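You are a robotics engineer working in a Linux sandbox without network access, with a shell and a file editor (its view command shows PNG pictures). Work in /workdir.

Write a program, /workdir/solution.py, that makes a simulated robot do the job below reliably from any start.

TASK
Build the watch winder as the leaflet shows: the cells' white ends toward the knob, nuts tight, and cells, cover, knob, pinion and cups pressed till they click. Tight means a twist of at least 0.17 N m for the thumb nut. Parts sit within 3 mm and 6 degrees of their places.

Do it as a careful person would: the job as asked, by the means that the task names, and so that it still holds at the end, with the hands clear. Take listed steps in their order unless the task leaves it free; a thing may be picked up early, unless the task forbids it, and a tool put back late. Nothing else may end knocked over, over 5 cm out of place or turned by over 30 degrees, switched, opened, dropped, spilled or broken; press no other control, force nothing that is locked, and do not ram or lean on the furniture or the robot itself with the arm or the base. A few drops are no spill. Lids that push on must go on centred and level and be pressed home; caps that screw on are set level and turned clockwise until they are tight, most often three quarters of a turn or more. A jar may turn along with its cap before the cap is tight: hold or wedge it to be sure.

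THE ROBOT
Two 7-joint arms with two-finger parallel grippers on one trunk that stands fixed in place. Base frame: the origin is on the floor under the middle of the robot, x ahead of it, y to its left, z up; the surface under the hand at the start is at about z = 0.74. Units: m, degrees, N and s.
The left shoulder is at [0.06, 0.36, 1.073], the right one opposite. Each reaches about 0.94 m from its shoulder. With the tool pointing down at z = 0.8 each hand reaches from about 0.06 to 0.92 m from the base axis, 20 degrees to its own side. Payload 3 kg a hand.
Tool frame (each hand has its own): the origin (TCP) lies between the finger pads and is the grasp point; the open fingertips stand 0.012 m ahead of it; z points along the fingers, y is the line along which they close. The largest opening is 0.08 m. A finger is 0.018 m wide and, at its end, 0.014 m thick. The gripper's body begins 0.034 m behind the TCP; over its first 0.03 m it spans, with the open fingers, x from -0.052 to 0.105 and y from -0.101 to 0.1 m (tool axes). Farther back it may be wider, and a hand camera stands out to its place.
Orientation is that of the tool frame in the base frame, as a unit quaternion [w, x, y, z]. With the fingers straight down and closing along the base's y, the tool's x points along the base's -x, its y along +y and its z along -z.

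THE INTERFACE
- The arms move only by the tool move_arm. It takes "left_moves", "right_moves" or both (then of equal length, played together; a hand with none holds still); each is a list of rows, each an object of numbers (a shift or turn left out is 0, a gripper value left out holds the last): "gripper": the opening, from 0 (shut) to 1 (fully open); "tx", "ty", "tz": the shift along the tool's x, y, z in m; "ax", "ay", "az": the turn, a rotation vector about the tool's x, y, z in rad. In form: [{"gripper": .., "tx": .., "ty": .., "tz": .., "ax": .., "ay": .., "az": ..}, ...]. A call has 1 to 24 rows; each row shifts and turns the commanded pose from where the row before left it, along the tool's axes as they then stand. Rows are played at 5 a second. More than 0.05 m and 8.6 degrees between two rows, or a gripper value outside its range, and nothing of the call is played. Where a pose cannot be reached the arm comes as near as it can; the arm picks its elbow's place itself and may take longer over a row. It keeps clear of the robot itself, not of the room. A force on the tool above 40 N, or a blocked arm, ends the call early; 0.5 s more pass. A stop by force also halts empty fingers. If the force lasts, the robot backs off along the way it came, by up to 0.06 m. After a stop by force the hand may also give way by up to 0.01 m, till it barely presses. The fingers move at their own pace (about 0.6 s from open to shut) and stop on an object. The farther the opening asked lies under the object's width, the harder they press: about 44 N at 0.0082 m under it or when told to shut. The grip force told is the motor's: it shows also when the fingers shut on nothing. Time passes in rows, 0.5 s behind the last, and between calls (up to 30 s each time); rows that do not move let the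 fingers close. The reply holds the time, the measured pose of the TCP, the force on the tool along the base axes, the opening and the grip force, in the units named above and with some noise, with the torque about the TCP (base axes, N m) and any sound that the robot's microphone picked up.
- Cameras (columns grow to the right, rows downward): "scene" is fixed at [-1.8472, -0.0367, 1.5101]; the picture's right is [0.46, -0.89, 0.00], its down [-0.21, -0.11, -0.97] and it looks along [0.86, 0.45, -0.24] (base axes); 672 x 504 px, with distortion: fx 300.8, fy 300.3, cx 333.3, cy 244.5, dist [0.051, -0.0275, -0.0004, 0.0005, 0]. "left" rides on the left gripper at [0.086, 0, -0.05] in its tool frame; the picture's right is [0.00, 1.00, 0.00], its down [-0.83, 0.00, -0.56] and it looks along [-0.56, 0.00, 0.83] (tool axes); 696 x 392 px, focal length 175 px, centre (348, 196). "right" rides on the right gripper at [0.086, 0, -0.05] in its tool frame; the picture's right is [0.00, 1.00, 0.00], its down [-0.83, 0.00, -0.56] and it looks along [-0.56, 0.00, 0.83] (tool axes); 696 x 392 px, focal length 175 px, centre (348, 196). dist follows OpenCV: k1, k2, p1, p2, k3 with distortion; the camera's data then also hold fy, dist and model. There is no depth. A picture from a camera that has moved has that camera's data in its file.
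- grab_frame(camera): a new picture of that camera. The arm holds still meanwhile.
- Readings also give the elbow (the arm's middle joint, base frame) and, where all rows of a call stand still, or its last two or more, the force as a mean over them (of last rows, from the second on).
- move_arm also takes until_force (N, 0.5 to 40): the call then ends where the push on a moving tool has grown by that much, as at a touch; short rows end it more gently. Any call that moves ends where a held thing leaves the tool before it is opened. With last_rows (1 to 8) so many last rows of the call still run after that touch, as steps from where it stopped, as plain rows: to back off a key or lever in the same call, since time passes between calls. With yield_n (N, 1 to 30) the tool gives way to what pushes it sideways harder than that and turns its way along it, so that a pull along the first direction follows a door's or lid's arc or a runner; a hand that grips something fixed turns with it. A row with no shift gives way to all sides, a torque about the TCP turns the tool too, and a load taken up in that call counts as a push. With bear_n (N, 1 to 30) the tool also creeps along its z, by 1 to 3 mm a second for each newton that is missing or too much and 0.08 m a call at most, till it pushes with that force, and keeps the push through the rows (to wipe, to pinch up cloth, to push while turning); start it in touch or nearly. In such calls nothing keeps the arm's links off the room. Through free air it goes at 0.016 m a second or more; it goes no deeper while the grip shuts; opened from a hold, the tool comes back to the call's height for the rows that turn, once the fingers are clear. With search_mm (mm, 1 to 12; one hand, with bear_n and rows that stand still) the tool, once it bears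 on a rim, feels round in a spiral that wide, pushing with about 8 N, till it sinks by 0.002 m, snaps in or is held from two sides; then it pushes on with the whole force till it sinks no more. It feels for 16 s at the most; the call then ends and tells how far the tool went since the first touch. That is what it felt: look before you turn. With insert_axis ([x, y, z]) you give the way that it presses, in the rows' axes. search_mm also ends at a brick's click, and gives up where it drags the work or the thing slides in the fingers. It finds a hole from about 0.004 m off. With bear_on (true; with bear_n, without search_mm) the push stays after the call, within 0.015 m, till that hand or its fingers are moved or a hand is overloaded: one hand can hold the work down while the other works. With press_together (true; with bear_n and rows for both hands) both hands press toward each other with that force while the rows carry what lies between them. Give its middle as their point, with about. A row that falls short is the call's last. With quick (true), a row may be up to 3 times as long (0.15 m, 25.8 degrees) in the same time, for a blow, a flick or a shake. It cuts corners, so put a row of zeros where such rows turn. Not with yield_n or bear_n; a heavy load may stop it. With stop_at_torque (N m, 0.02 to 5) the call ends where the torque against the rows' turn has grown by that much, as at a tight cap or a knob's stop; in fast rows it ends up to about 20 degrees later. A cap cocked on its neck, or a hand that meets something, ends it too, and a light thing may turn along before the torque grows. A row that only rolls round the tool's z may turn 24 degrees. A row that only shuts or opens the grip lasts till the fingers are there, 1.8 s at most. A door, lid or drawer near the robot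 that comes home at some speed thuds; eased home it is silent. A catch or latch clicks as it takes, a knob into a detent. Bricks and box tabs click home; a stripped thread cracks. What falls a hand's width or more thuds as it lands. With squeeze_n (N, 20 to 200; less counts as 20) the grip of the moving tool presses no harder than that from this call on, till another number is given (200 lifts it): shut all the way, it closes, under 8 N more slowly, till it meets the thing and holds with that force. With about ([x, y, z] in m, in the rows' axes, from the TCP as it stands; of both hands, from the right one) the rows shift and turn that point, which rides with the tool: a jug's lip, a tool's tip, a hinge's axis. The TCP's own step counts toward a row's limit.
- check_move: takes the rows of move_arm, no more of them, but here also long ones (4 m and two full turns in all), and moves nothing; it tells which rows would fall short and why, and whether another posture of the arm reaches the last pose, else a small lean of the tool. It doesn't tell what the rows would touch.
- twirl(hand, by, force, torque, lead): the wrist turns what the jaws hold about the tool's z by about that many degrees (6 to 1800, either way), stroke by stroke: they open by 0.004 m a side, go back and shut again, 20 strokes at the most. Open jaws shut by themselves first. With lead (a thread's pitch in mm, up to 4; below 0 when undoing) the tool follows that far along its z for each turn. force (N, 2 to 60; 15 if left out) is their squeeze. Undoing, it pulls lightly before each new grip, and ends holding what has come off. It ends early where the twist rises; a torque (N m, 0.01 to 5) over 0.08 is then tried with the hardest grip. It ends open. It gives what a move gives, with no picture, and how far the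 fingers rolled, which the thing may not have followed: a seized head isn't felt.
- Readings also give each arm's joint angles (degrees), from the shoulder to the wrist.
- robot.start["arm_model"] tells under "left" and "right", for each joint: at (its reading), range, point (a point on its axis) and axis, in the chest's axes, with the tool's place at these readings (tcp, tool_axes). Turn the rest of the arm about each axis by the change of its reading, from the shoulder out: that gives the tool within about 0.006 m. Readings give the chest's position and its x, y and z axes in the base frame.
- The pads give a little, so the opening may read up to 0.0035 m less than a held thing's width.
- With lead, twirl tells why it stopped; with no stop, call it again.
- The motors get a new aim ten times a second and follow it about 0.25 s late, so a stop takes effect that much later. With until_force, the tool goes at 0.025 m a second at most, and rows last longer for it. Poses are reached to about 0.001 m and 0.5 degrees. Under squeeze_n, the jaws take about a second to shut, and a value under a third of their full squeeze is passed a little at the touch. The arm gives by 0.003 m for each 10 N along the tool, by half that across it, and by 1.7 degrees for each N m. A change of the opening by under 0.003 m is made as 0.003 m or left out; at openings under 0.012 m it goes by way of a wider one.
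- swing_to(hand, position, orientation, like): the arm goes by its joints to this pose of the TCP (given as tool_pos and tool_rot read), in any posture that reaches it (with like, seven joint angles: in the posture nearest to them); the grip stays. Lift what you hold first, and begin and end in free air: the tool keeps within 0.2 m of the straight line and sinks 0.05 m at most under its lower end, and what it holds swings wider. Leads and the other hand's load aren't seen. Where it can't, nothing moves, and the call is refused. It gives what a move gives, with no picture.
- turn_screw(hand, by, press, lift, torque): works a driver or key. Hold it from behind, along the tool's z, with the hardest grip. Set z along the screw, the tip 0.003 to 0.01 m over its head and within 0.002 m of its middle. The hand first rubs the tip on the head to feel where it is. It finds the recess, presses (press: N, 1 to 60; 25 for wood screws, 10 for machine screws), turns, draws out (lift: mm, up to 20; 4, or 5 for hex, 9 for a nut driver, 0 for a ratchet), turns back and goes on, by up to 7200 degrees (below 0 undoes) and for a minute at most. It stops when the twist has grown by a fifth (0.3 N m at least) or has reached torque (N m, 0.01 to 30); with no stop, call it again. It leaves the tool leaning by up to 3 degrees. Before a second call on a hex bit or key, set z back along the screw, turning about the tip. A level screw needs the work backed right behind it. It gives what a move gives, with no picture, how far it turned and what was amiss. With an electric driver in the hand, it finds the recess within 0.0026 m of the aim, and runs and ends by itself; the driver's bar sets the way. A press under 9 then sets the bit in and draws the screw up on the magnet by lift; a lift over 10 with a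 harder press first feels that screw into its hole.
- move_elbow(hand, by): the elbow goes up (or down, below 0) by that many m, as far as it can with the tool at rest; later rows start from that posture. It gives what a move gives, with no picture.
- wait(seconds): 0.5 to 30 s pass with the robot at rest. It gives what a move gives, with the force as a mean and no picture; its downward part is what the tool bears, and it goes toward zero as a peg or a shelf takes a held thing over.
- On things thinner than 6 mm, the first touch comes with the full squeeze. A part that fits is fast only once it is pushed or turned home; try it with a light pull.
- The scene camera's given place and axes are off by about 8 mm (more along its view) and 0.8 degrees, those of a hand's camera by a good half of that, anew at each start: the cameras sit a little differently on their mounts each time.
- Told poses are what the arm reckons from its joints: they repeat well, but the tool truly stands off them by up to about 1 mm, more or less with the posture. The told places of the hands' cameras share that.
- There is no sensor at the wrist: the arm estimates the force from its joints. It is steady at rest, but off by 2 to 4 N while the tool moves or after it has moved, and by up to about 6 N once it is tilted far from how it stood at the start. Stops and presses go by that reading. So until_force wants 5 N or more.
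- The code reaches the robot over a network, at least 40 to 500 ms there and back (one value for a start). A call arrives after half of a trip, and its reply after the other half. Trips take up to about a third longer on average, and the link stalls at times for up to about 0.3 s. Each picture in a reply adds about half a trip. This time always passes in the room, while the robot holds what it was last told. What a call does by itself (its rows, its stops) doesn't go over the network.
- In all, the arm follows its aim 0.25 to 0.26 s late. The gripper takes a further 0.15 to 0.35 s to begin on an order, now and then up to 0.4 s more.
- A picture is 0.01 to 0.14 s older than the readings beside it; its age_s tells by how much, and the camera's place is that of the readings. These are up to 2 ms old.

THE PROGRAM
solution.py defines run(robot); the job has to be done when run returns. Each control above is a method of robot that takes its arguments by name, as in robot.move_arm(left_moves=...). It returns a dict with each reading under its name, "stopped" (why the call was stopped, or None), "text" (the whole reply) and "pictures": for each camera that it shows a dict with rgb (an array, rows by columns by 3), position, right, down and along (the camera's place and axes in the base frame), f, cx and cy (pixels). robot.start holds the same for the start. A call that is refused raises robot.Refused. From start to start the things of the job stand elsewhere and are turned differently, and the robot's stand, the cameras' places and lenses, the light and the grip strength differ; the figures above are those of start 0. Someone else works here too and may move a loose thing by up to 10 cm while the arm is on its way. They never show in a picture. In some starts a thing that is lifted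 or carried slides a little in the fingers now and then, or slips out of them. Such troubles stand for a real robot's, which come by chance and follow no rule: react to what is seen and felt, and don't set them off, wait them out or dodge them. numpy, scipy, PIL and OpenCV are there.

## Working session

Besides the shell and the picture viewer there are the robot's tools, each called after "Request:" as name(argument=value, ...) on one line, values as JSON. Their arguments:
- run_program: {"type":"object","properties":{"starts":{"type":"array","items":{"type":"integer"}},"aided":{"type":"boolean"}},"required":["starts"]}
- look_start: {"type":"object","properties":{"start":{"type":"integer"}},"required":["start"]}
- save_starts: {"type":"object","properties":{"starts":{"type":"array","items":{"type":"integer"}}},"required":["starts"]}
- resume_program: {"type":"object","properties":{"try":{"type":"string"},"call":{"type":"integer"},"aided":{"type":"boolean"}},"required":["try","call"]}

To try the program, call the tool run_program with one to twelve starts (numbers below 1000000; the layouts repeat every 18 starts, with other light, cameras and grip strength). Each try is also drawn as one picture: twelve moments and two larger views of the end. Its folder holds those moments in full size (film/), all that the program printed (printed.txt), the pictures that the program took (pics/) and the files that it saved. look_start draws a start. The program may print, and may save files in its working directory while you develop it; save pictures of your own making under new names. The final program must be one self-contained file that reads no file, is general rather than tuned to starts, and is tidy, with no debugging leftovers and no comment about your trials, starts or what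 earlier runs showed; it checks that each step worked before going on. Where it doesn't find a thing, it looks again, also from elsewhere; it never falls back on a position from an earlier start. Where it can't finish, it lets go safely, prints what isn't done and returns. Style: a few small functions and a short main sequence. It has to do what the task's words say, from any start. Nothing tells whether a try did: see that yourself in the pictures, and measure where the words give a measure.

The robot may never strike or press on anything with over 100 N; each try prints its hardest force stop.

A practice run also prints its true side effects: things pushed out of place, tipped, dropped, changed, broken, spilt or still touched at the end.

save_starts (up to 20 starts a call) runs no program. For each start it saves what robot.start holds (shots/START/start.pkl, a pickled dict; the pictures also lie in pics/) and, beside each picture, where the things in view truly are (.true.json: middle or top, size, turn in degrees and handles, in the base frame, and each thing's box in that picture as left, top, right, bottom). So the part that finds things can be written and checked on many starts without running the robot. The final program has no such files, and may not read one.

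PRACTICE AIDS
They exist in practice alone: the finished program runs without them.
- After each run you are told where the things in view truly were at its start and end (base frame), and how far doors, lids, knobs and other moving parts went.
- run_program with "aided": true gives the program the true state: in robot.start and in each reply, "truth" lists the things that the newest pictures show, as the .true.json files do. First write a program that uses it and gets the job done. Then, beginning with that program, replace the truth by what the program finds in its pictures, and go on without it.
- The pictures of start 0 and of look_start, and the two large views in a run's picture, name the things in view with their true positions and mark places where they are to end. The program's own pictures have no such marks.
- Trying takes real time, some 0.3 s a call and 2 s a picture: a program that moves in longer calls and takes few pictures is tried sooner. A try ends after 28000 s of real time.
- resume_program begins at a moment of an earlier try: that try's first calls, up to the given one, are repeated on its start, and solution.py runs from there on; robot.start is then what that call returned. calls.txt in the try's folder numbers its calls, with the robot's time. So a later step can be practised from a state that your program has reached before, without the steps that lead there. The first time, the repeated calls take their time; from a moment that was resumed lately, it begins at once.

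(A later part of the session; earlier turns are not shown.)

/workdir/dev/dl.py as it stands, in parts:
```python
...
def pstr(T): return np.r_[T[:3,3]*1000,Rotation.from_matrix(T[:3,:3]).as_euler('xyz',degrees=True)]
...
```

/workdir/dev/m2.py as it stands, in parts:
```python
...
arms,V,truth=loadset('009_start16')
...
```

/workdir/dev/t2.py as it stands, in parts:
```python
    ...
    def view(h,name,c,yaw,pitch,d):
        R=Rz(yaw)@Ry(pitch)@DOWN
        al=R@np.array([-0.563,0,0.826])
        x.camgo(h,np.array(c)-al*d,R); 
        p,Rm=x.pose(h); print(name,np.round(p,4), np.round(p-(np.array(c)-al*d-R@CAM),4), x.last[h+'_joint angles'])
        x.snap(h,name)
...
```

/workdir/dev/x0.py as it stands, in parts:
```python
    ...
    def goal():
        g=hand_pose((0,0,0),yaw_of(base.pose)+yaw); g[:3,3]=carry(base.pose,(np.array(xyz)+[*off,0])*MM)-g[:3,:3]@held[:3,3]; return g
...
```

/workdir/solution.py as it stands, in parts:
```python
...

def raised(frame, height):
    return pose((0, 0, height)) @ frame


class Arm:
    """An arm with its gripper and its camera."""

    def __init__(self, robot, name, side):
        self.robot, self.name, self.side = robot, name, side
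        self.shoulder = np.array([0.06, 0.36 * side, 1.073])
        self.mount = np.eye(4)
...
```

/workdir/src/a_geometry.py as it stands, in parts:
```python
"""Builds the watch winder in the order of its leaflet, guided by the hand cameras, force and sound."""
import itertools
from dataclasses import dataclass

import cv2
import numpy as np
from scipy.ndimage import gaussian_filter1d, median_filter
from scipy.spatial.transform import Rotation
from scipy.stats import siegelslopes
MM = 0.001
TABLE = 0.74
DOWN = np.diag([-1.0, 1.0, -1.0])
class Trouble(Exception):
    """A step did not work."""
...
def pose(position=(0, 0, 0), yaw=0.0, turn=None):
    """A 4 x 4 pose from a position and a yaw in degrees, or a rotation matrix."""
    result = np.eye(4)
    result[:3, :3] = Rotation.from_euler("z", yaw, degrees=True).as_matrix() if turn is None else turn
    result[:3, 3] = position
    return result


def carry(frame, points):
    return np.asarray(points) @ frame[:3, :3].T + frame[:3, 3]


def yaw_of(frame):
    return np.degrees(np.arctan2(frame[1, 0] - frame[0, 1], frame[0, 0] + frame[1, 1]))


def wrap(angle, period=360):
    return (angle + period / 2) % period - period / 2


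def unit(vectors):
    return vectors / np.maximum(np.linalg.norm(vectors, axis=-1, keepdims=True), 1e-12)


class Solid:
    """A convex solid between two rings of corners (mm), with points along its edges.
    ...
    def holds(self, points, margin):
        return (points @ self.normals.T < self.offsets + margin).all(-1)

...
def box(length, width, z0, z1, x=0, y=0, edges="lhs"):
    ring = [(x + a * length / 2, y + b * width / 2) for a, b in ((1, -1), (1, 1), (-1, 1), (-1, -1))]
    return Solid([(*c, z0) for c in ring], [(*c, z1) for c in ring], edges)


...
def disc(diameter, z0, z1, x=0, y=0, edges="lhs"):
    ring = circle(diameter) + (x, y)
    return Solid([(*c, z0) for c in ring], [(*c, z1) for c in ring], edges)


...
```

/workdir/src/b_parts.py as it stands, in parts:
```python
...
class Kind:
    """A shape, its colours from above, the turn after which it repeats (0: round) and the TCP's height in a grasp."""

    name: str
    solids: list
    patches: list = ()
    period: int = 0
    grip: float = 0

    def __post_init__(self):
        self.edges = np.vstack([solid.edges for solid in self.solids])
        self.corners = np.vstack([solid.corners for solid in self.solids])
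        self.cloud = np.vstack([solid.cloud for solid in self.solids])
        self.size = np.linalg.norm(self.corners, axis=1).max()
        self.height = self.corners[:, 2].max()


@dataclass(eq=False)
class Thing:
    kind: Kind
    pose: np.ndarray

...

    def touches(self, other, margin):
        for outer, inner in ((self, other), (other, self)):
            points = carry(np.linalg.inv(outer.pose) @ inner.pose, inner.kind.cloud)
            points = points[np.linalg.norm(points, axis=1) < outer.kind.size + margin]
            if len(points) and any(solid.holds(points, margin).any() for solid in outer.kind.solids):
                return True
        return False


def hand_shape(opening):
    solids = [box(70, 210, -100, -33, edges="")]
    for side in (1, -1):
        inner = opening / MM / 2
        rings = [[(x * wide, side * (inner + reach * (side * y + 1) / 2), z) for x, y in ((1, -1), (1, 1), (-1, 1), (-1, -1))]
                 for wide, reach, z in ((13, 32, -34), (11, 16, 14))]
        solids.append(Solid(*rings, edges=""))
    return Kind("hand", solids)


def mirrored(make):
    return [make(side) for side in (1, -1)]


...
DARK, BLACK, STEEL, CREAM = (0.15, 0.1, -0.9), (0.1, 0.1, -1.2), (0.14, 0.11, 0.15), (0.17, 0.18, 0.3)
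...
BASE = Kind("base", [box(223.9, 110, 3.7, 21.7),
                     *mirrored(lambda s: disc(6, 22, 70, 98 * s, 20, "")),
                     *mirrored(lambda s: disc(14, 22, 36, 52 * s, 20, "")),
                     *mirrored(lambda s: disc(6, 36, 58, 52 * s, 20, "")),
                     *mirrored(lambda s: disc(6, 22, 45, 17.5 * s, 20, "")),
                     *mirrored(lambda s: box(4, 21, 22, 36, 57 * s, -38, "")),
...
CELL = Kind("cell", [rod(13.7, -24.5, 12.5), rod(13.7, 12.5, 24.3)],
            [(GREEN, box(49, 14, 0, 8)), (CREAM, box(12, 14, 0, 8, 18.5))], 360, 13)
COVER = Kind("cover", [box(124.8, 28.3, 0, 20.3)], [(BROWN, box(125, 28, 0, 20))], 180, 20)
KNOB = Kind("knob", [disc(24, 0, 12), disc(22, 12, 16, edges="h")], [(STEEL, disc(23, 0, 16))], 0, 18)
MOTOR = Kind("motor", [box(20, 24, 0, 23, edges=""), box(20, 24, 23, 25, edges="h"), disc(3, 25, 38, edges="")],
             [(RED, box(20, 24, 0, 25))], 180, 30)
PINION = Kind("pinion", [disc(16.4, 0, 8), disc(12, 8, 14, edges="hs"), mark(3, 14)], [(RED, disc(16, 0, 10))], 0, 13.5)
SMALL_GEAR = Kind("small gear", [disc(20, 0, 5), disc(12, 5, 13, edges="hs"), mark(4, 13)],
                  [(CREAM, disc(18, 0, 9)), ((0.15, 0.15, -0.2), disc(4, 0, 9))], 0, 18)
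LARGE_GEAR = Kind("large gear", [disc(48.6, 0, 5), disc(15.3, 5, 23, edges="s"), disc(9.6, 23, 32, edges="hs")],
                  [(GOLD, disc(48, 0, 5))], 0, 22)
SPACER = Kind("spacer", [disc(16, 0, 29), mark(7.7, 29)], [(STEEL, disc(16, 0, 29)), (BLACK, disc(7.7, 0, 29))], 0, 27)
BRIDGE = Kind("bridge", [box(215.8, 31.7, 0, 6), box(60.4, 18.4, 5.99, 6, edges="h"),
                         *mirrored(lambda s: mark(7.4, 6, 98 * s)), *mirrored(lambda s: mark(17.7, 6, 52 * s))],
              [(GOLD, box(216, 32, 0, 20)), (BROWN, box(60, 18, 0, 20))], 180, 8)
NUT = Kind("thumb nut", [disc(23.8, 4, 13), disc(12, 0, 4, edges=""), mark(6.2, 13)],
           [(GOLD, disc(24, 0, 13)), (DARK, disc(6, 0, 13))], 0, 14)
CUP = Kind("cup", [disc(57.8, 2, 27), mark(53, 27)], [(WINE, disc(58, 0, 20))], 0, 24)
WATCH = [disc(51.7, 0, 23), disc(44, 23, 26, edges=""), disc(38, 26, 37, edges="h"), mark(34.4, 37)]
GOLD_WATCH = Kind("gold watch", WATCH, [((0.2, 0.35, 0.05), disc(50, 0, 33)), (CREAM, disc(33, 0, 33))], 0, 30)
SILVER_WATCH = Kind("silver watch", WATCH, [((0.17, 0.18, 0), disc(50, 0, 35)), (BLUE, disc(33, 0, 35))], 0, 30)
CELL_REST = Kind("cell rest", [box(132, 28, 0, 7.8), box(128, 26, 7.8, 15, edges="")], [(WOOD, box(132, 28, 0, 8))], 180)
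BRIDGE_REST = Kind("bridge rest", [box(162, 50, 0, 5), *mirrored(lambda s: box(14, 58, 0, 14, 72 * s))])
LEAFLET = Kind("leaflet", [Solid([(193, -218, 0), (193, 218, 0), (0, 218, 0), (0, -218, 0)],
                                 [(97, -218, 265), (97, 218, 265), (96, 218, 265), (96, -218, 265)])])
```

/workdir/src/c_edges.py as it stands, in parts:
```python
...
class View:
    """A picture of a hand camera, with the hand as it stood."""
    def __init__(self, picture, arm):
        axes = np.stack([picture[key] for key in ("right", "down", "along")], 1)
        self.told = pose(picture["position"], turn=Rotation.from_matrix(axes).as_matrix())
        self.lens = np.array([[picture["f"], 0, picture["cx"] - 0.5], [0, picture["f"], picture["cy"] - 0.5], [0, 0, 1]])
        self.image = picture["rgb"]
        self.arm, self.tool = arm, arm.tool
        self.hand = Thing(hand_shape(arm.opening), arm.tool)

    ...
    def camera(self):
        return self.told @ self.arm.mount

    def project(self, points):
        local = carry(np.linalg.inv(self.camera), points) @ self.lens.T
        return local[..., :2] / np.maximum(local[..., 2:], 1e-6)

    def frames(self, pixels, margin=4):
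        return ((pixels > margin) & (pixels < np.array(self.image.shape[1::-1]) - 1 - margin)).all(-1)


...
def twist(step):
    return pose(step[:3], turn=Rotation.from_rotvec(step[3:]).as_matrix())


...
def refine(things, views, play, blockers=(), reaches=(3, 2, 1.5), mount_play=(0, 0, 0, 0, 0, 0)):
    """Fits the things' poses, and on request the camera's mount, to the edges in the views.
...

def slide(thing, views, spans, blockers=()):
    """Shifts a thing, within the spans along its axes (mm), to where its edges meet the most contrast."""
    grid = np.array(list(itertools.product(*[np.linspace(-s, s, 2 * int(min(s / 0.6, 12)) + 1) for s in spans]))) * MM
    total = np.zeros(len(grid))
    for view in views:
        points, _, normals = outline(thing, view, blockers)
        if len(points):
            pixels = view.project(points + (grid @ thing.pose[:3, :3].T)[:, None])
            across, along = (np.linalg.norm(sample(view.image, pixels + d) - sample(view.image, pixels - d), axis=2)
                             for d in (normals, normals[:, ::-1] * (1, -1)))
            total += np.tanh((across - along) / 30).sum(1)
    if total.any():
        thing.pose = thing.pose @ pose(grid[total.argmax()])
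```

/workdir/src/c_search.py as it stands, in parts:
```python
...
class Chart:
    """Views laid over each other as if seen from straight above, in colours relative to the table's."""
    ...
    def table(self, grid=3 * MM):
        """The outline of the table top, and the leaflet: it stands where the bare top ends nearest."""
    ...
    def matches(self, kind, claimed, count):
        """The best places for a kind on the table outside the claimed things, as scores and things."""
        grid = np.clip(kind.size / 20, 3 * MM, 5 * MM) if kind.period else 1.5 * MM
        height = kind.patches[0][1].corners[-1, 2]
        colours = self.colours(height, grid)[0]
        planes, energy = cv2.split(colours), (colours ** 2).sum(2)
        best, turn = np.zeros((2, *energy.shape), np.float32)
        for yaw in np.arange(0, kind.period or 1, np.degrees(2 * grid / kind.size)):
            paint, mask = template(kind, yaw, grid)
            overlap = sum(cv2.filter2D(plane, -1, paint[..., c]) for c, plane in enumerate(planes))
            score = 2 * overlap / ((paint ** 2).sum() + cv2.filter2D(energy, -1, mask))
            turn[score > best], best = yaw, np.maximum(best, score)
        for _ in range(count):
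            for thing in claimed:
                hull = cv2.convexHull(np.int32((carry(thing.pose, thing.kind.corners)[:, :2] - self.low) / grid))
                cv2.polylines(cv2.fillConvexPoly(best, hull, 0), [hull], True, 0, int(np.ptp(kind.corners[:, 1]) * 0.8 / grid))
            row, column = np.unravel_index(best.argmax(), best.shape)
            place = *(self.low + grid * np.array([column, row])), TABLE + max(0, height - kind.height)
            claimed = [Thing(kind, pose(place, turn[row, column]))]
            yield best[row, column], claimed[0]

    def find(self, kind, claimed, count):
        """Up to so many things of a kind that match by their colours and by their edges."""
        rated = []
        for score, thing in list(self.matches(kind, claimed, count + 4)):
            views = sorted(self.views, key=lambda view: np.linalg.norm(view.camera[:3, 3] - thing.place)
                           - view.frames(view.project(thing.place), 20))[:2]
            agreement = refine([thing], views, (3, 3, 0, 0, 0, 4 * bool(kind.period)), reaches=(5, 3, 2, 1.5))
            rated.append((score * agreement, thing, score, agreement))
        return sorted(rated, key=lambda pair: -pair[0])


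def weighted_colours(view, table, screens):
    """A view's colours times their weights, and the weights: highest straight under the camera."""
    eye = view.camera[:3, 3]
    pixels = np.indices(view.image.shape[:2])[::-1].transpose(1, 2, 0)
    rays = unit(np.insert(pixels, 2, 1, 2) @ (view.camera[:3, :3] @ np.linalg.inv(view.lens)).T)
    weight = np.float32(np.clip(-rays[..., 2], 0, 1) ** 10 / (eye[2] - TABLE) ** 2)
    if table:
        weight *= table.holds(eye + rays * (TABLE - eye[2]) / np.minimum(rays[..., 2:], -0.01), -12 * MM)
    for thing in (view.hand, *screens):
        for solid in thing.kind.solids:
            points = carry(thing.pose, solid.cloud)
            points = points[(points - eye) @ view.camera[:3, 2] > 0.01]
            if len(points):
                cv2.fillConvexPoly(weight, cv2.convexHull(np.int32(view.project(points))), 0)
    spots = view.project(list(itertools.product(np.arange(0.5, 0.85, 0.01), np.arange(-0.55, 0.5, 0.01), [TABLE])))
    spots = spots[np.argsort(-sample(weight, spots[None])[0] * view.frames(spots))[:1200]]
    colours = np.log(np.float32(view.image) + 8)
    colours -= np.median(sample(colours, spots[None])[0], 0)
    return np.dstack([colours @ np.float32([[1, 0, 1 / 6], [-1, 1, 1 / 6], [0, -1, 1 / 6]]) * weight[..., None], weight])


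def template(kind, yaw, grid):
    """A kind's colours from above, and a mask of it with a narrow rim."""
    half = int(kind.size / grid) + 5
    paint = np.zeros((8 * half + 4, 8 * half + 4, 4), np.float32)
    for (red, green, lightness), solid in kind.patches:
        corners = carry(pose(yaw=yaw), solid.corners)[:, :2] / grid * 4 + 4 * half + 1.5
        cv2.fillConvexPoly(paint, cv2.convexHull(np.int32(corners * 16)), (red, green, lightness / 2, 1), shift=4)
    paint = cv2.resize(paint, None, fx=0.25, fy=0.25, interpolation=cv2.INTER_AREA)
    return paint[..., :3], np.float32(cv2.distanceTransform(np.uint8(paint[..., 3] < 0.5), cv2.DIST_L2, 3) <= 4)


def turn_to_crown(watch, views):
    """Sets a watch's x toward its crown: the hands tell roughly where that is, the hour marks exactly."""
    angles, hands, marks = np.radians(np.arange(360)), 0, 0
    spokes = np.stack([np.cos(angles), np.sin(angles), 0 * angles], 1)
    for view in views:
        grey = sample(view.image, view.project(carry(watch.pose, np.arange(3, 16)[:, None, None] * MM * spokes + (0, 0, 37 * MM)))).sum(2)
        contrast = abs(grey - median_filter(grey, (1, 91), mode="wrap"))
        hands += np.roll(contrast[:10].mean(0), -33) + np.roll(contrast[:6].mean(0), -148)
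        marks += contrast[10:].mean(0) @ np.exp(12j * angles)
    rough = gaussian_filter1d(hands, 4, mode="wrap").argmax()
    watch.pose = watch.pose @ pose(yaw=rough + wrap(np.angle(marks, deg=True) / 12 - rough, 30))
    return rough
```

```bash
cd /workdir && python3 - <<'EOF'
a=open('src/a_geometry.py').read()
a=a.replace("import itertools\nfrom dataclasses import dataclass\n","import itertools\nfrom dataclasses import dataclass\nfrom functools import lru_cache\n")
a=a.replace('''def wrap(angle''','''def raised(frame, height):
    return pose((0, 0, height)) @ frame


def apart(first, second):
    """The level distance between two poses."""
    return np.linalg.norm((first - second)[:2, 3])


def wrap(angle''')
open('src/a_geometry.py','w').write(a)

a=open('src/b_parts.py').read()
a=a.replace('''    grip: float = 0

''','''    grip: float = 0
    shiny: bool = False

''').replace('''        self.height = self.corners[:, 2].max()
''','''        self.height = self.corners[:, 2].max()
        self.round = bool(self.patches) and len(self.patches[0][1].corners) > 8

    def width(self, axis):
        """The width that fingers meet when they close along the axis."""
        return max(np.ptp(solid.corners @ axis) for solid in self.solids if solid.corners[:, 2].max() > (self.grip - 12) * MM)
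''')
s=a.index("def hand_shape"); e=a.index("def mirrored")
a=a[:s]+'''@lru_cache
def hand_shape(opening, camera=False):
    """The gripper in the tool's frame, at an opening in whole mm."""
    solids = [box(70, 210, -100, -33, edges="")] + [box(162, 54, -100, -33, 27, edges="")] * camera
    for side in (1, -1):
        rings = [[(x * wide, side * opening / 2 + (side + y) * thick / 2, z) for x, y in ((1, -1), (1, 1), (-1, 1), (-1, -1))]
                 for wide, thick, z in ((13, 30, -34), (10, 15, 13))]
        solids.append(Solid(*rings, edges=""))
    return Kind("hand", solids)


'''+a[e:]
a=a.replace("[(STEEL, disc(23, 0, 16))], 0, 18)","[(STEEL, disc(23, 0, 16))], 0, 18, shiny=True)").replace("180, 8)","180, 10)")
a=a.replace("disc(33, 0, 33))], 0, 30)","disc(33, 0, 33))], 360, 30)").replace("disc(33, 0, 35))], 0, 30)","disc(33, 0, 35))], 360, 30)")
a+='''PARTS = [BRIDGE, COVER, CUP, LARGE_GEAR, GOLD_WATCH, SILVER_WATCH, CELL, MOTOR, NUT, PINION, SPACER, SMALL_GEAR, KNOB]


@dataclass(eq=False)
class Seat:
    """A part's place on the base (mm), the depth of its guide, and the height of the face that is pressed till it clicks."""

    kind: Kind
    place: tuple
    guide: float
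    click: float = 0

    def on(self, base):
        return base @ pose(np.array(self.place) * MM)


SEATS = [*mirrored(lambda s: Seat(CELL, (29 * s, -38, 25), 10, 39)),
         Seat(KNOB, (86, -38, 22), 11, 38), Seat(COVER, (0, -38, 22), 17, 43),
         Seat(MOTOR, (0, 20, 8), 14), Seat(PINION, (0, 20, 35), 11, 49),
         *mirrored(lambda s: Seat(SMALL_GEAR, (17.5 * s, 20, 36), 9.5)),
         *mirrored(lambda s: Seat(LARGE_GEAR, (52 * s, 20, 36), 22.5)),
         *mirrored(lambda s: Seat(SPACER, (98 * s, 20, 22), 47.5)),
         Seat(BRIDGE, (0, 20, 51), 19),
         *mirrored(lambda s: Seat(NUT, (98 * s, 20, 57), 13)),
         *mirrored(lambda s: Seat(CUP, (52 * s, 20, 59), 9, 71)),
         Seat(GOLD_WATCH, (-52, 20, 71), 15), Seat(SILVER_WATCH, (52, 20, 71), 15)]
'''
open('src/b_parts.py','w').write(a)

a=open('src/c_edges.py').read()
a=a.replace("hand_shape(arm.opening)","hand_shape(round(arm.opening / MM))")
a=a[:a.index("\n\ndef slide(")]
a+='''

def measure(thing, views, blockers=(), reaches=(4, 2, 1.5)):
    """Fits the place of a thing that stands level at a known height."""
    return refine([thing], views, (3, 3, 0, 0, 0, 0 if thing.kind.round else 4), blockers, reaches)
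'''
open('src/c_edges.py','w').write(a)

a=open('src/c_search.py').read()
a=a.replace('''        grid = np.clip(kind.size / 20, 3 * MM, 5 * MM) if kind.period else 1.5 * MM
''','''        grid = 1.5 * MM if kind.round else np.clip(kind.size / 20, 3 * MM, 5 * MM)
''').replace('''        colours = self.colours(height, grid)[0]
''','''        stress = np.float32([1, 1, 0.1 if kind.shiny else 0.5])
        colours = self.colours(height, grid)[0] * stress
''').replace("np.arange(0, kind.period or 1, np","np.arange(0, 1 if kind.round else kind.period, np").replace('''            paint, mask = template(kind, yaw, grid)
''','''            paint, mask = template(kind, yaw, grid)
            paint = paint * stress
''').replace("1 / 6","1 / 3").replace("for (red, green, lightness), solid in","for colour, solid in").replace("(red, green, lightness / 2, 1)","(*colour, 1)")
s=a.index("            views = sorted(self.views"); e=a.index("\n\ndef weighted_colours")
a=a[:s]+'''            views = sorted(self.views, key=lambda view: np.linalg.norm(view.camera[:3, 3] - thing.place)
                           - view.frames(view.project(thing.place), 20))
            views = [view for view in views[:2] if view.arm is views[0].arm]
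            rated.append((score * measure(thing, views, reaches=(5, 3, 2, 1.5)), thing))
        return [thing for rating, thing in sorted(rated, key=lambda pair: -pair[0])[:count] if rating > 0.25]
'''+a[e:]
a=a.replace("    return rough\n","")
open('src/c_search.py','w').write(a)
EOF
cat > src/d_arm.py <<'EOF'


# ---------------------------------------------------------------- the arms

def hand_pose(position, yaw, lean=(0, 0, 0)):
    """The tool pointing down at a yaw, then leaned by a rotation vector in degrees."""
    return pose(position, turn=Rotation.from_rotvec(lean, degrees=True).as_matrix() @ pose(yaw=yaw)[:3, :3] @ DOWN)


def lean_of(tool):
    axis = np.cross([0, 0, -1], tool[:3, 2])
    return unit(axis) * np.degrees(np.arctan2(np.linalg.norm(axis), -tool[2, 2]))


def at_height(tool, height):
    return raised(tool, height - tool[2, 3])


class Arm:
    """An arm with its gripper, its camera and the grasp in which it holds something."""

    def __init__(self, robot, name, side):
        self.robot, self.name, self.side = robot, name, side
        self.shoulder = np.array([0.06, 0.36 * side, 1.073])
        self.parking = hand_pose((0.35, 0.55 * side, 1.05), 0)
        self.mount, self.grasp, self.clicked = np.eye(4), None, False
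        self.read(robot.start)

    def read(self, reply):
        w, x, y, z = reply[f"{self.name}_tool_rot"]
        self.tool = pose(reply[f"{self.name}_tool_pos"], turn=Rotation.from_quat([x, y, z, w]).as_matrix())
        self.opening, self.stopped = reply[f"{self.name}_grip_width"], reply.get("stopped") or ""
        self.clicked |= "snap" in reply.get("text", "")

    def easy_yaw(self, point):
        """The tool's yaw over a point with the last joint in the middle of its range."""
        return np.degrees(np.arctan2(point[1] - self.shoulder[1], point[0] - self.shoulder[0])) - 45 * self.side

    def wrist_turn(self, tool):
        return wrap(yaw_of(tool[:3, :3] @ DOWN) - self.easy_yaw(tool[:3, 3]))

    def strain(self, tool):
        """How near a pose is to the limits of the wrist, the stretch and the way across the body; 1 is at them."""
        flange = tool[:3, 3] - 0.2104 * tool[:3, 2] - self.shoulder
        stretch = np.hypot(flange @ tool[:3, 2], np.linalg.norm(np.cross(flange, tool[:3, 2])) - 0.088)
        turn = abs(self.wrist_turn(tool)) + 0.5 * np.linalg.norm(lean_of(tool))
        return np.array([turn / 152, abs(stretch - 0.468) / 0.24, max(0, -self.side * tool[1, 3] / 0.26)])

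    def path(self, start, target, step):
        """Poses on the straight way to the target, turning the way that the wrist allows."""
        ends = np.array([[*end[:3, 3], self.wrist_turn(end) + self.easy_yaw(end[:3, 3]), *lean_of(end)] for end in (start, target)])
        change = ends[1] - ends[0]
        count = int(max(np.linalg.norm(change[:3]) / step, np.linalg.norm(change[3:]) / 8)) + 1
        return [hand_pose(state[:3], state[3], state[4:]) for state in np.linspace(*ends, count + 1)]

    def play(self, rows, **options):
        """Plays rows; tells whether nothing stopped the arm."""
        self.read(self.robot.move_arm(**{f"{self.name}_moves": rows}, **options))
        if self.grasp and "left the tool" in self.stopped:
            raise Trouble(f"the {self.grasp.thing.kind.name} slipped out of the fingers")
        return not self.stopped

    def move(self, target, step=0.04, opening=None, **options):
        poses, rows = self.path(self.tool, target, step), []
        for before, after in zip(poses, poses[1:]):
            shift = np.linalg.inv(before) @ after
            values = [*shift[:3, 3], *Rotation.from_matrix(shift[:3, :3]).as_rotvec()]
            rows.append(dict(zip(("tx", "ty", "tz", "ax", "ay", "az"), map(float, values))))
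        if opening is not None:
            rows[0]["gripper"] = opening / 0.08
        return all(self.play(rows[first:first + 24], **options) for first in range(0, len(rows), 24))

    def go(self, target, **options):
        """A move through free air, which has to arrive."""
        for _ in range(2):
            if not self.move(target, **options):
                break
            if np.abs(self.tool - target)[:3, 3].max() < 8 * MM and np.abs(self.tool - target).max() < 0.05:
                return
            self.read(self.robot.move_elbow(hand=self.name, by=0.3))
        raise Trouble(f"the {self.name} arm did not get where it was sent")

    def settle(self, target):
        """Corrects what the joints leave over at the target."""
        for _ in range(5):
            if apart(self.tool, target) < 0.3 * MM or not self.move(target):
                break

    def feel(self, goal, beyond=4 * MM):
        """Goes down toward the goal till something bears; returns the height that is left."""
        self.move(raised(goal, -beyond), step=2 * MM, until_force=6)
        return self.tool[2, 3] - goal[2, 3]

    def bear(self, goal, force, rows, **options):
        """Pushes down with a force; returns the height that is left."""
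        self.play([{}] * rows, bear_n=force, **options)
        return self.tool[2, 3] - goal[2, 3]

    def grip(self, opening):
        self.play([{"gripper": opening / 0.08}], squeeze_n=200)

    def look(self):
        return View(self.robot.grab_frame(camera=self.name)["pictures"][self.name], self)
EOF
cat > src/e_bench.py <<'EOF'


# ---------------------------------------------------------------- the bench and the ways over it

TRAVEL = TABLE + 0.15


class Bench:
    """The arms and what is known of the table and the things on it."""

    def __init__(self, robot):
        self.arms = [Arm(robot, "left", 1), Arm(robot, "right", -1)]
        self.table = self.leaflet = self.base = None
        self.rests, self.loose, self.done, self.surveys = [], [], [], 0

    def seated(self):
        return [Thing(seat.kind, seat.on(self.base.pose)) for seat in self.done]

    def things(self, but=None):
        return [thing for thing in (self.leaflet, self.base, *self.rests, *self.seated(), *self.loose) if thing and thing is not but]

    def allows(self, arm, tool, opening=0.08, but=None, limit=1.0, margin=3 * MM):
        """Whether the arm reaches the pose with its hand clear of all things but one."""
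        hand = Thing(hand_shape(round(opening / MM), camera=True), tool)
        return arm.strain(tool).max() < limit and not any(hand.touches(thing, margin) for thing in self.things(but))

    def travel(self, arm, target, opening=None):
        """Takes the hand up, across and down to the target, with the other arm out of the way."""
        for other in self.arms:
            if other is not arm and target is not arm.parking and apart(other.tool, other.parking) > 0.02:
                self.travel(other, other.parking)
        start, end = (at_height(tool, max(tool[2, 3], TRAVEL)) for tool in (arm.tool, target))
        way = [end]
        if not all(self.allows(arm, tool, limit=1.03) for tool in arm.path(start, end, 0.03)[1:-1]):
            way = [pose((0.55 - tool[0, 3], 0, 0)) @ tool for tool in (start, end)] + way
        if start[2, 3] > arm.tool[2, 3] + 5 * MM:
            arm.go(start)
        for tool in way:
            arm.go(tool, opening=opening)
        if end[2, 3] > target[2, 3] + 5 * MM:
            arm.go(target)

    def park(self):
        for arm in self.arms:
            self.travel(arm, arm.parking)


# ---------------------------------------------------------------- looking round

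def look_from(bench, arm, tools):
    views = []
    for tool in tools:
        if bench.allows(arm, tool, margin=15 * MM):
            bench.travel(arm, tool, opening=0.08)
            views.append(arm.look())
    return views


def sweep(bench, arm, rows):
    """Views of the arm's half of the table; each survey takes them from other places."""
    shift = (0, 0.05, -0.04)[bench.surveys % 3]
    places = [(x, (y + shift) * arm.side, TABLE + 0.19) for k, x in enumerate(rows) for y in (0.42, 0.14)[::(-1) ** k]]
    return look_from(bench, arm, [hand_pose(place, 0) for place in places])


def calibrate(bench, arm, marks):
    """Fits the camera's mount to views of large things from several sides."""
    outward = np.append((bench.base.place - arm.shoulder)[:2], 0)
    stretch, outward = min(np.linalg.norm(outward), 0.74), unit(outward)
    yaw, lean = arm.easy_yaw(bench.base.place) + 45 * arm.side, 25 * np.cross((0, 0, 1), outward)
    for back in np.arange(0, 0.3, 0.02):
        tools = [at_height(hand_pose(arm.shoulder + outward * (stretch - back - more), yaw + turn, lean * leaned), TRAVEL)
                 for more, turn, leaned in ((0, -90, 0), (0, 0, 0), (0, 90, 0), (0.08, 0, 0), (0.05, 0, 1))]
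        if all(bench.allows(arm, tool, margin=15 * MM) for tool in tools):
            break
    views = look_from(bench, arm, tools)
    for reaches in ((10, 6, 4), (6, 3, 2, 1.5)):
        agreement = refine(marks, views, (5, 5, 0, 0, 0, 3), marks, reaches, mount_play=(5, 5, 5, 1, 1, 1))
    if agreement < 0.4:
        arm.mount = np.eye(4)
        raise Trouble(f"the {arm.name} camera's pictures do not agree")


def take_stock(bench, views, kinds):
    """Finds the leaflet, the base, the rests and the parts that are still to be fitted, large things first."""
    bench.table, bench.leaflet = Chart(views).table()
    chart = Chart(views, bench.table, [bench.leaflet])
    if not (bench.done and measure(bench.base, views, bench.seated()) > 0.5):
        bench.base = next(iter(chart.find(BASE, [bench.leaflet], 1)), None)
    if not bench.base:
        raise Trouble("the base is not to be seen")
    bench.loose, bench.rests = [], [rest for rest in bench.rests if rest.kind is BRIDGE_REST]
    bench.rests += chart.find(CELL_REST, [bench.leaflet, bench.base], 1)
    for kind in kinds:
        wanted = sum(seat.kind is kind for seat in SEATS[len(bench.done):])
        bench.loose += chart.find(kind, [thing for thing in bench.things() if thing.kind is not BRIDGE_REST], wanted)
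    for bridge in (thing for thing in bench.loose if thing.kind is BRIDGE):
        bench.rests = [rest for rest in bench.rests if rest.kind is CELL_REST] + [Thing(BRIDGE_REST, at_height(bridge.pose, TABLE))]


def survey(bench):
    """Looks over the whole table: the near half first, which tells where the leaflet stands."""
    bench.surveys += 1
    views = [view for arm in bench.arms for view in sweep(bench, arm, (0.42, 0.58))]
    bench.leaflet = bench.leaflet or Chart(views).table()[1]
    views += [view for arm in bench.arms[::-1] for view in sweep(bench, arm, (0.71, 0.82))]
    for arm in bench.arms:
        if np.allclose(arm.mount, np.eye(4)):
            take_stock(bench, views, (BRIDGE, COVER, CUP))
            calibrate(bench, arm, [bench.base, *bench.loose])
    take_stock(bench, views, PARTS)


def update_around(bench, view, place):
    """Follows the loose things near a place that are no longer where they were."""
    chart = None
    for thing in bench.loose:
        if np.linalg.norm(thing.place - place) < 0.14 and view.frames(view.project(thing.place), 10):
            others = bench.things(but=thing)
            trial = Thing(thing.kind, thing.pose)
            if measure(trial, [view], others) < 0.5:
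                chart = chart or Chart([view], bench.table, [bench.leaflet], place[:2] - 0.25, place[:2] + 0.25)
                trial = next(iter(chart.find(thing.kind, [other for other in others if other.kind is not BRIDGE_REST], 1)), thing)
            thing.pose = trial.pose


def locate_base(bench, views, load=()):
    """Measures the base anew; if it has been moved, searches for it in the same views."""
    base, blockers = bench.base, [*bench.seated(), *bench.loose, *load]
    trial = Thing(BASE, base.pose)
    if measure(trial, views, blockers) < 0.55:
        chart = Chart(views[:1], bench.table, [bench.leaflet, *load], base.place[:2] - 0.25, base.place[:2] + 0.25)
        trial = next(iter(chart.find(BASE, [bench.leaflet], 1)), None)
        if not trial:
            raise Trouble("the base is not where it was")
        trial.pose = trial.pose @ pose(yaw=180 * (trial.pose[:3, 0] @ base.pose[:3, 0] < 0))
    moved, base.pose = apart(base.pose, trial.pose), trial.pose
    return moved
EOF
cat > src/f_plans.py <<'EOF'


# ---------------------------------------------------------------- choosing grasps and places

LEANS = (0, 10, -10, 20, -20, 30, -30, 42, -42)


@dataclass(eq=False)
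class Grasp:
    """An arm's hold on a thing: the tool's pose in the thing's frame and the width between the pads."""

    arm: Arm
    thing: Thing
    offset: np.ndarray
    width: float

    @property
    def tool(self):
        return self.thing.pose @ self.offset

    @property
    def load(self):
        return Thing(self.thing.kind, self.arm.tool @ np.linalg.inv(self.offset))


def effort(arm, tool):
    return (arm.strain(tool) ** 4).sum() + 0.3 * (apart(arm.tool, arm.parking) < 0.02)


def leaned(place, yaw, lean):
    """A tool leaned about its closing axis, raised so that the fingers' corners come no lower."""
    turn = np.radians(lean)
    lift = (12 * np.cos(turn) + 9 * abs(np.sin(turn)) - 12) * MM
    return raised(hand_pose(np.array(place) * MM, yaw) @ twist((0, 0, 0, 0, turn, 0)), lift)


def grasps(bench, thing, leans=(0,)):
    """The grasps that reach the thing and are clear of all else, the upright and easy ones first."""
    kind = thing.kind
    for lean in leans:
        offsets = [leaned((0, 0, kind.grip), yaw, lean) for yaw in range(0, 360, 90 if kind.period else 15)]
        choices = [Grasp(arm, thing, offset, kind.width(offset[:3, 1])) for arm in bench.arms for offset in offsets]
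        for grasp in sorted(choices, key=lambda grasp: effort(grasp.arm, grasp.tool)):
            if grasp.width < 0.065 and bench.allows(grasp.arm, grasp.tool, grasp.width + 10 * MM, but=thing):
                yield grasp


def seatings(bench, grasp, seat):
    """The turns of a grasped part at which the arm reaches its seat with the fingers across the base, easiest first."""
    tools = {turn: seat.on(bench.base.pose) @ pose(yaw=turn) @ grasp.offset for turn in range(0, 360, seat.kind.period or 15)}
    return sorted((effort(grasp.arm, tool), turn) for turn, tool in tools.items()
                  if abs(tool[:3, 1] @ bench.base.pose[:3, 1]) > 0.999 and grasp.arm.strain(tool).max() < 1)


def direct_grasp(bench, thing, seat):
    """The easiest upright grasp that takes the thing to its seat, if there is one."""
    rated = [(effort(grasp.arm, grasp.tool) + cost, grasp) for grasp in grasps(bench, thing) for cost, _ in seatings(bench, grasp, seat)[:1]]
    return min(rated, key=lambda pair: pair[0])[1] if rated else None


def free_spots(bench, thing, keep_clear):
    """Places on the table with room for the thing and the fingers, the nearest first."""
    spots = np.array(list(itertools.product(np.arange(0.3, 0.85, 0.015), np.arange(-0.55, 0.55, 0.015), [TABLE])))
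    spots = spots[bench.table.holds(spots + (0, 0, 0.01), -thing.kind.size - 0.03)]
    others = [*bench.things(but=thing), *keep_clear]
    room = cKDTree(np.vstack([carry(other.pose, other.kind.cloud)[:, :2] for other in others])).query(spots[:, :2])[0]
    for other in others:
        room[other.kind.solids[0].holds(carry(np.linalg.inv(other.pose), spots), 5 * MM)] = 0
    shortfall = np.maximum(thing.kind.size + 0.035 - room, 0)
    order = np.argsort(np.linalg.norm(spots - thing.place, axis=1) + 30 * shortfall)
    return spots[order[shortfall[order] < 0.025]]


def stopover(bench, grasp, seat=None, keep_clear=()):
    """A pose on the table to which the grasp can take its thing, and from which that can go to its seat."""
    arm, kind = grasp.arm, grasp.thing.kind
    takers = [other for other in bench.arms if not seat or reaches_over(other, seat.on(bench.base.pose)[:3, 3])]
    for spot in free_spots(bench, grasp.thing, keep_clear):
        if any(reaches_over(other, spot, 0.9) for other in takers):
            places = [pose(spot, yaw) for yaw in range(0, 360, 30)]
            for place in sorted(places, key=lambda place: effort(arm, place @ grasp.offset))[:6]:
                if bench.allows(arm, place @ grasp.offset, grasp.width + 10 * MM, but=grasp.thing, limit=0.95, margin=8 * MM):
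                    was, grasp.thing.pose = grasp.thing.pose, place
                    onward = not seat or direct_grasp(bench, grasp.thing, seat)
                    grasp.thing.pose = was
                    if onward:
                        return place
    raise Trouble(f"there is no room to set the {kind.name} down")


def reaches_over(arm, point, limit=0.99):
    return arm.strain(hand_pose(point + (0, 0, 0.02), arm.easy_yaw(point))).max() < limit


def workable(bench, base, spare=0.0):
    """Whether an upright hand reaches each seat of a base in this pose and can turn there clear of the leaflet."""
    places = np.array([seat.on(base)[:3, 3] for seat in SEATS])
    feet = carry(np.linalg.inv(bench.leaflet.pose), places) * (1, 1, 0)
    return (not LEAFLET.solids[0].holds(feet, 0.08 + spare).any()
            and all(any(reaches_over(arm, place, 0.98 - spare / 0.24) for arm in bench.arms) for place in places))


def base_route(bench):
    """Poses along which to slide the base to a workable place, and the loose things that lie in that way."""
    start, others = np.array([*bench.base.place[:2], yaw_of(bench.base.pose)]), bench.things(but=bench.base)
    points = np.vstack([carry(other.pose, other.kind.cloud) for other in others])
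    owners = np.repeat(np.arange(len(others)), [len(other.kind.cloud) for other in others])
    near = (np.linalg.norm(points - bench.base.place, axis=1) < 0.35) & (points[:, 2] < TABLE + 0.04)
    points, owners, best = points[near], owners[near], (np.inf, None, None)
    for change in itertools.product(np.arange(-0.15, 0.01, 0.01), np.arange(-0.1, 0.11, 0.02), range(-90, 91, 10)):
        cost = np.linalg.norm(np.multiply(change, (1, 1, 0.0015)))
        if cost < best[0]:
            route = [pose((x, y, TABLE), yaw) for x, y, yaw in np.linspace(start, start + change, 9)[1:]]
            swept = np.any([(abs(carry(np.linalg.inv(step), points)[:, :2]) < (0.12, 0.063)).all(1) for step in route], 0)
            in_way = [others[owner] for owner in set(owners[swept])]
            cost += sum(0.1 if thing in bench.loose and thing.kind is not BRIDGE else np.inf for thing in in_way)
            if cost < best[0] and workable(bench, route[-1], spare=0.012):
                best = cost, route, in_way
    if not best[1]:
        raise Trouble("there is no room to draw the base within reach")
    return best[1:]


def base_grasp(bench, route):
    """A grasp of the base, by the motor's pocket and the front edge, that can follow the route."""
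    for lean, yaw, arm in itertools.product((0, 3, -3, 6, -6), (0, 180), bench.arms):
        offset = leaned((0, -23.5, BASE.grip + 6 - 12), yaw, lean) @ pose((0, 0, -6 * MM))
        if all(bench.allows(arm, step @ offset, 0.071, but=bench.base) for step in (bench.base.pose, *route)):
            return Grasp(arm, bench.base, offset, 0.0625)
    raise Trouble("no hand gets hold of the base")
EOF
sed -i 's/^from scipy.spatial.transform import Rotation/from scipy.spatial import cKDTree\n&/' src/a_geometry.py
python3 - <<'EOF'
a=open('/workdir/src/b_parts.py').read()
a=a.replace('''    def touches(self, other, margin):
''','''    def touches(self, other, margin):
        if np.linalg.norm(self.place - other.place) > self.kind.size + other.kind.size + margin:
            return False
''')
open('/workdir/src/b_parts.py','w').write(a)
EOF
cat > dev/p1.py <<'EOF'
from dl import *
import sys
class FR:
    start={f'{h}_{k}':v for h,s in(('left',1),('right',-1)) for k,v in dict(tool_rot=[0,0,1,0],tool_pos=[0.35,0.55*s,1.05],grip_width=0.08).items()}
KD={k.name:k for k in[BASE,LEAFLET,CELL_REST,*PARTS]}
def mk(n):
    c,T=pickle.load(open(f'lay_{n}.pkl','rb')); b=Bench(FR()); b.table=Solid(c[:4]/MM,c[4:]/MM)
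    for name,p in T:
        t=Thing(KD[name],p)
        if name=='leaflet': b.leaflet=t
        elif name=='base': b.base=t
        elif name=='cell rest': b.rests.append(t)
        else: b.loose.append(t)
        if name=='bridge': b.rests.append(Thing(BRIDGE_REST,at_height(p,TABLE)))
        if 'watch' in name: t.pose=t.pose@pose(yaw=np.random.rand()*360)
        if name=='knob' and n==10: t.pose=pose((0.335,-0.525,TABLE))
    return b
def dry(b):
    out=[]
    def shift(t,seat=None,kc=()):
        g=next(grasps(b,t,LEANS),None)
        if g is None: out.append(f'NOGRASP {t.kind.name} {t.place[:2]}'); return
        p=stopover(b,g,seat,kc); out.append(f'[{t.kind.name} {g.arm.name[0]} lean{np.linalg.norm(lean_of(g.tool)):.0f} {t.place[:2]}>{p[:2,3]}]'); t.pose=p
    if not workable(b,b.base.pose):
        t0=time.time(); route,way=base_route(b); g=base_grasp(b,route)
        out.append(f'BASE {pstr(b.base.pose)[[0,1,5]].round()}>{pstr(route[-1])[[0,1,5]].round()} {g.arm.name} lean{np.linalg.norm(lean_of(g.tool)):.0f} {time.time()-t0:.1f}s')
        for t in way: shift(t,None,[Thing(BASE,s) for s in route])
        b.base.pose=route[-1]
    for seat in SEATS:
        c=[t for t in b.loose if t.kind is seat.kind]; t=c[0]
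        g=direct_grasp(b,t,seat)
        if not g: shift(t,seat); g=direct_grasp(b,t,seat)
        out.append(g.arm.name[0] if g else 'FAIL'); b.loose.remove(t); b.done.append(seat)
    return out
if __name__=='__main__':
  for n in [0,1,2,3,4,5,7,10,11,13,14,17]:
    t0=time.time()
    try: print(n,' '.join(dry(mk(n))),round(time.time()-t0))
    except Trouble as e: print(n,'TROUBLE',e)
EOF
cd dev && python3 p1.py
```

```text
0 BASE [734. -92.  -3.]>[684. -92. -13.] right lean0 4.1s [cell l lean0 [0.79 0.37]>[0.69 0.07]] r l [knob r lean20 [ 0.88 -0.34]>[ 0.81 -0.37]] r l l l l l r [large gear l lean10 [0.86 0.38]>[0.81 0.38]] l [spacer l lean0 [0.66 0.27]>[0.63 0.14]] r l NOGRASP bridge [ 0.52 -0.04] FAIL r r r r r r 6
1 l l r l l l l l [large gear l lean10 [0.81 0.11]>[0.8  0.19]] l l l l r r [thumb nut r lean10 [ 0.83 -0.12]>[ 0.78 -0.13]] r r r [gold watch r lean10 [ 0.81 -0.05]>[ 0.69 -0.22]] r r 2
2 l NOGRASP cell [0.44 0.07] FAIL r l r l l l l l l l r r l r r [gold watch r lean0 [ 0.66 -0.23]>[ 0.66 -0.23]] r r 1
3 [cell l lean0 [ 0.47 -0.14]>[ 0.47 -0.11]] r [cell l lean0 [0.73 0.11]>[0.69 0.07]] r r [cover l lean0 [0.38 0.33]>[0.66 0.04]] r r r r r r r r l r r r r r r r 2
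4 BASE [ 724. -105. -163.]>[ 704. -125.  177.] right lean0 4.1s [cell l lean0 [0.49 0.14]>[0.62 0.05]] r [cell l lean0 [0.66 0.23]>[0.62 0.05]] r r l [motor l lean0 [0.7  0.18]>[0.62 0.05]] r r [small gear l lean0 [0.72 0.35]>[0.6  0.17]] r r l r [spacer l lean20 [0.84 0.04]>[0.75 0.05]] l [spacer l lean0 [0.78 0.13]>[0.69 0.07]] r [bridge r lean20 [ 0.54 -0.1 ]>[ 0.75 -0.52]] r r [thumb nut r lean10 [ 0.87 -0.29]>[ 0.81 -0.25]] r r r r r 6
5 l [cell r lean10 [ 0.81 -0.15]>[ 0.69 -0.37]] r r l l r l l l [large gear l lean10 [0.85 0.32]>[0.81 0.32]] l r l r r r r r r [silver watch r lean0 [ 0.79 -0.41]>[ 0.78 -0.41]] r 1
7 TROUBLE no hand gets hold of the base
10 l [cell l lean0 [0.49 0.07]>[0.48 0.05]] r r l [motor l lean0 [0.44 0.16]>[0.48 0.16]] r r r l r l [spacer l lean10 [0.33 0.32]>[0.38 0.31]] l r r r r r r r [silver watch r lean0 [ 0.55 -0.31]>[ 0.56 -0.32]] r 1
11 l [cell r lean0 [ 0.53 -0.12]>[ 0.51 -0.08]] l r l l l r l r l [spacer l lean0 [0.4  0.26]>[0.41 0.23]] r l r r r r r r r 1
13 BASE [762.  21. -33.]>[722.  21. -73.] left lean0 2.8s l l r l [motor r lean10 [ 0.82 -0.13]>[ 0.8  -0.16]] r l l l [large gear l lean0 [0.77 0.25]>[ 0.56 -0.22]] r [large gear l lean20 [0.89 0.39]>[0.81 0.38]] l [spacer l lean0 [0.81 0.17]>[ 0.56 -0.2 ]] r [spacer l lean10 [0.86 0.22]>[0.81 0.23]] l l r [thumb nut r lean0 [ 0.64 -0.22]>[ 0.6  -0.17]] l [cup r lean20 [ 0.89 -0.35]>[ 0.81 -0.38]] r [cup r lean0 [ 0.63 -0.36]>[ 0.57 -0.2 ]] l [gold watch r lean0 [ 0.79 -0.28]>[ 0.6  -0.17]] l [silver watch r lean30 [ 0.89 -0.2 ]>[ 0.81 -0.22]] r 5
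14 l [cell l lean20 [0.9  0.31]>[0.81 0.43]] l r l l l [small gear l lean10 [0.82 0.12]>[0.75 0.19]] l l [large gear l lean42 [0.88 0.05]>[0.69 0.19]] l [large gear l lean10 [0.83 0.18]>[0.8  0.19]] l [spacer l lean0 [0.58 0.48]>[ 0.56 -0.23]] r l l r [thumb nut r lean0 [ 0.73 -0.32]>[ 0.6  -0.17]] l r [cup r lean42 [ 0.94 -0.32]>[ 0.81 -0.32]] r NOGRASP gold watch [ 0.88 -0.16] FAIL r 1
17 r r r [cover l lean0 [0.74 0.3 ]>[0.66 0.01]] r NOGRASP motor [0.92 0.17] FAIL [pinion l lean0 [0.49 0.28]>[0.5  0.23]] r r [small gear l lean0 [0.7  0.11]>[0.68 0.08]] r [large gear l lean0 [0.58 0.26]>[0.54 0.23]] r [large gear l lean10 [0.83 0.11]>[0.72 0.02]] r [spacer l lean0 [0.67 0.2 ]>[0.66 0.11]] r r r r r r r r r 2
```

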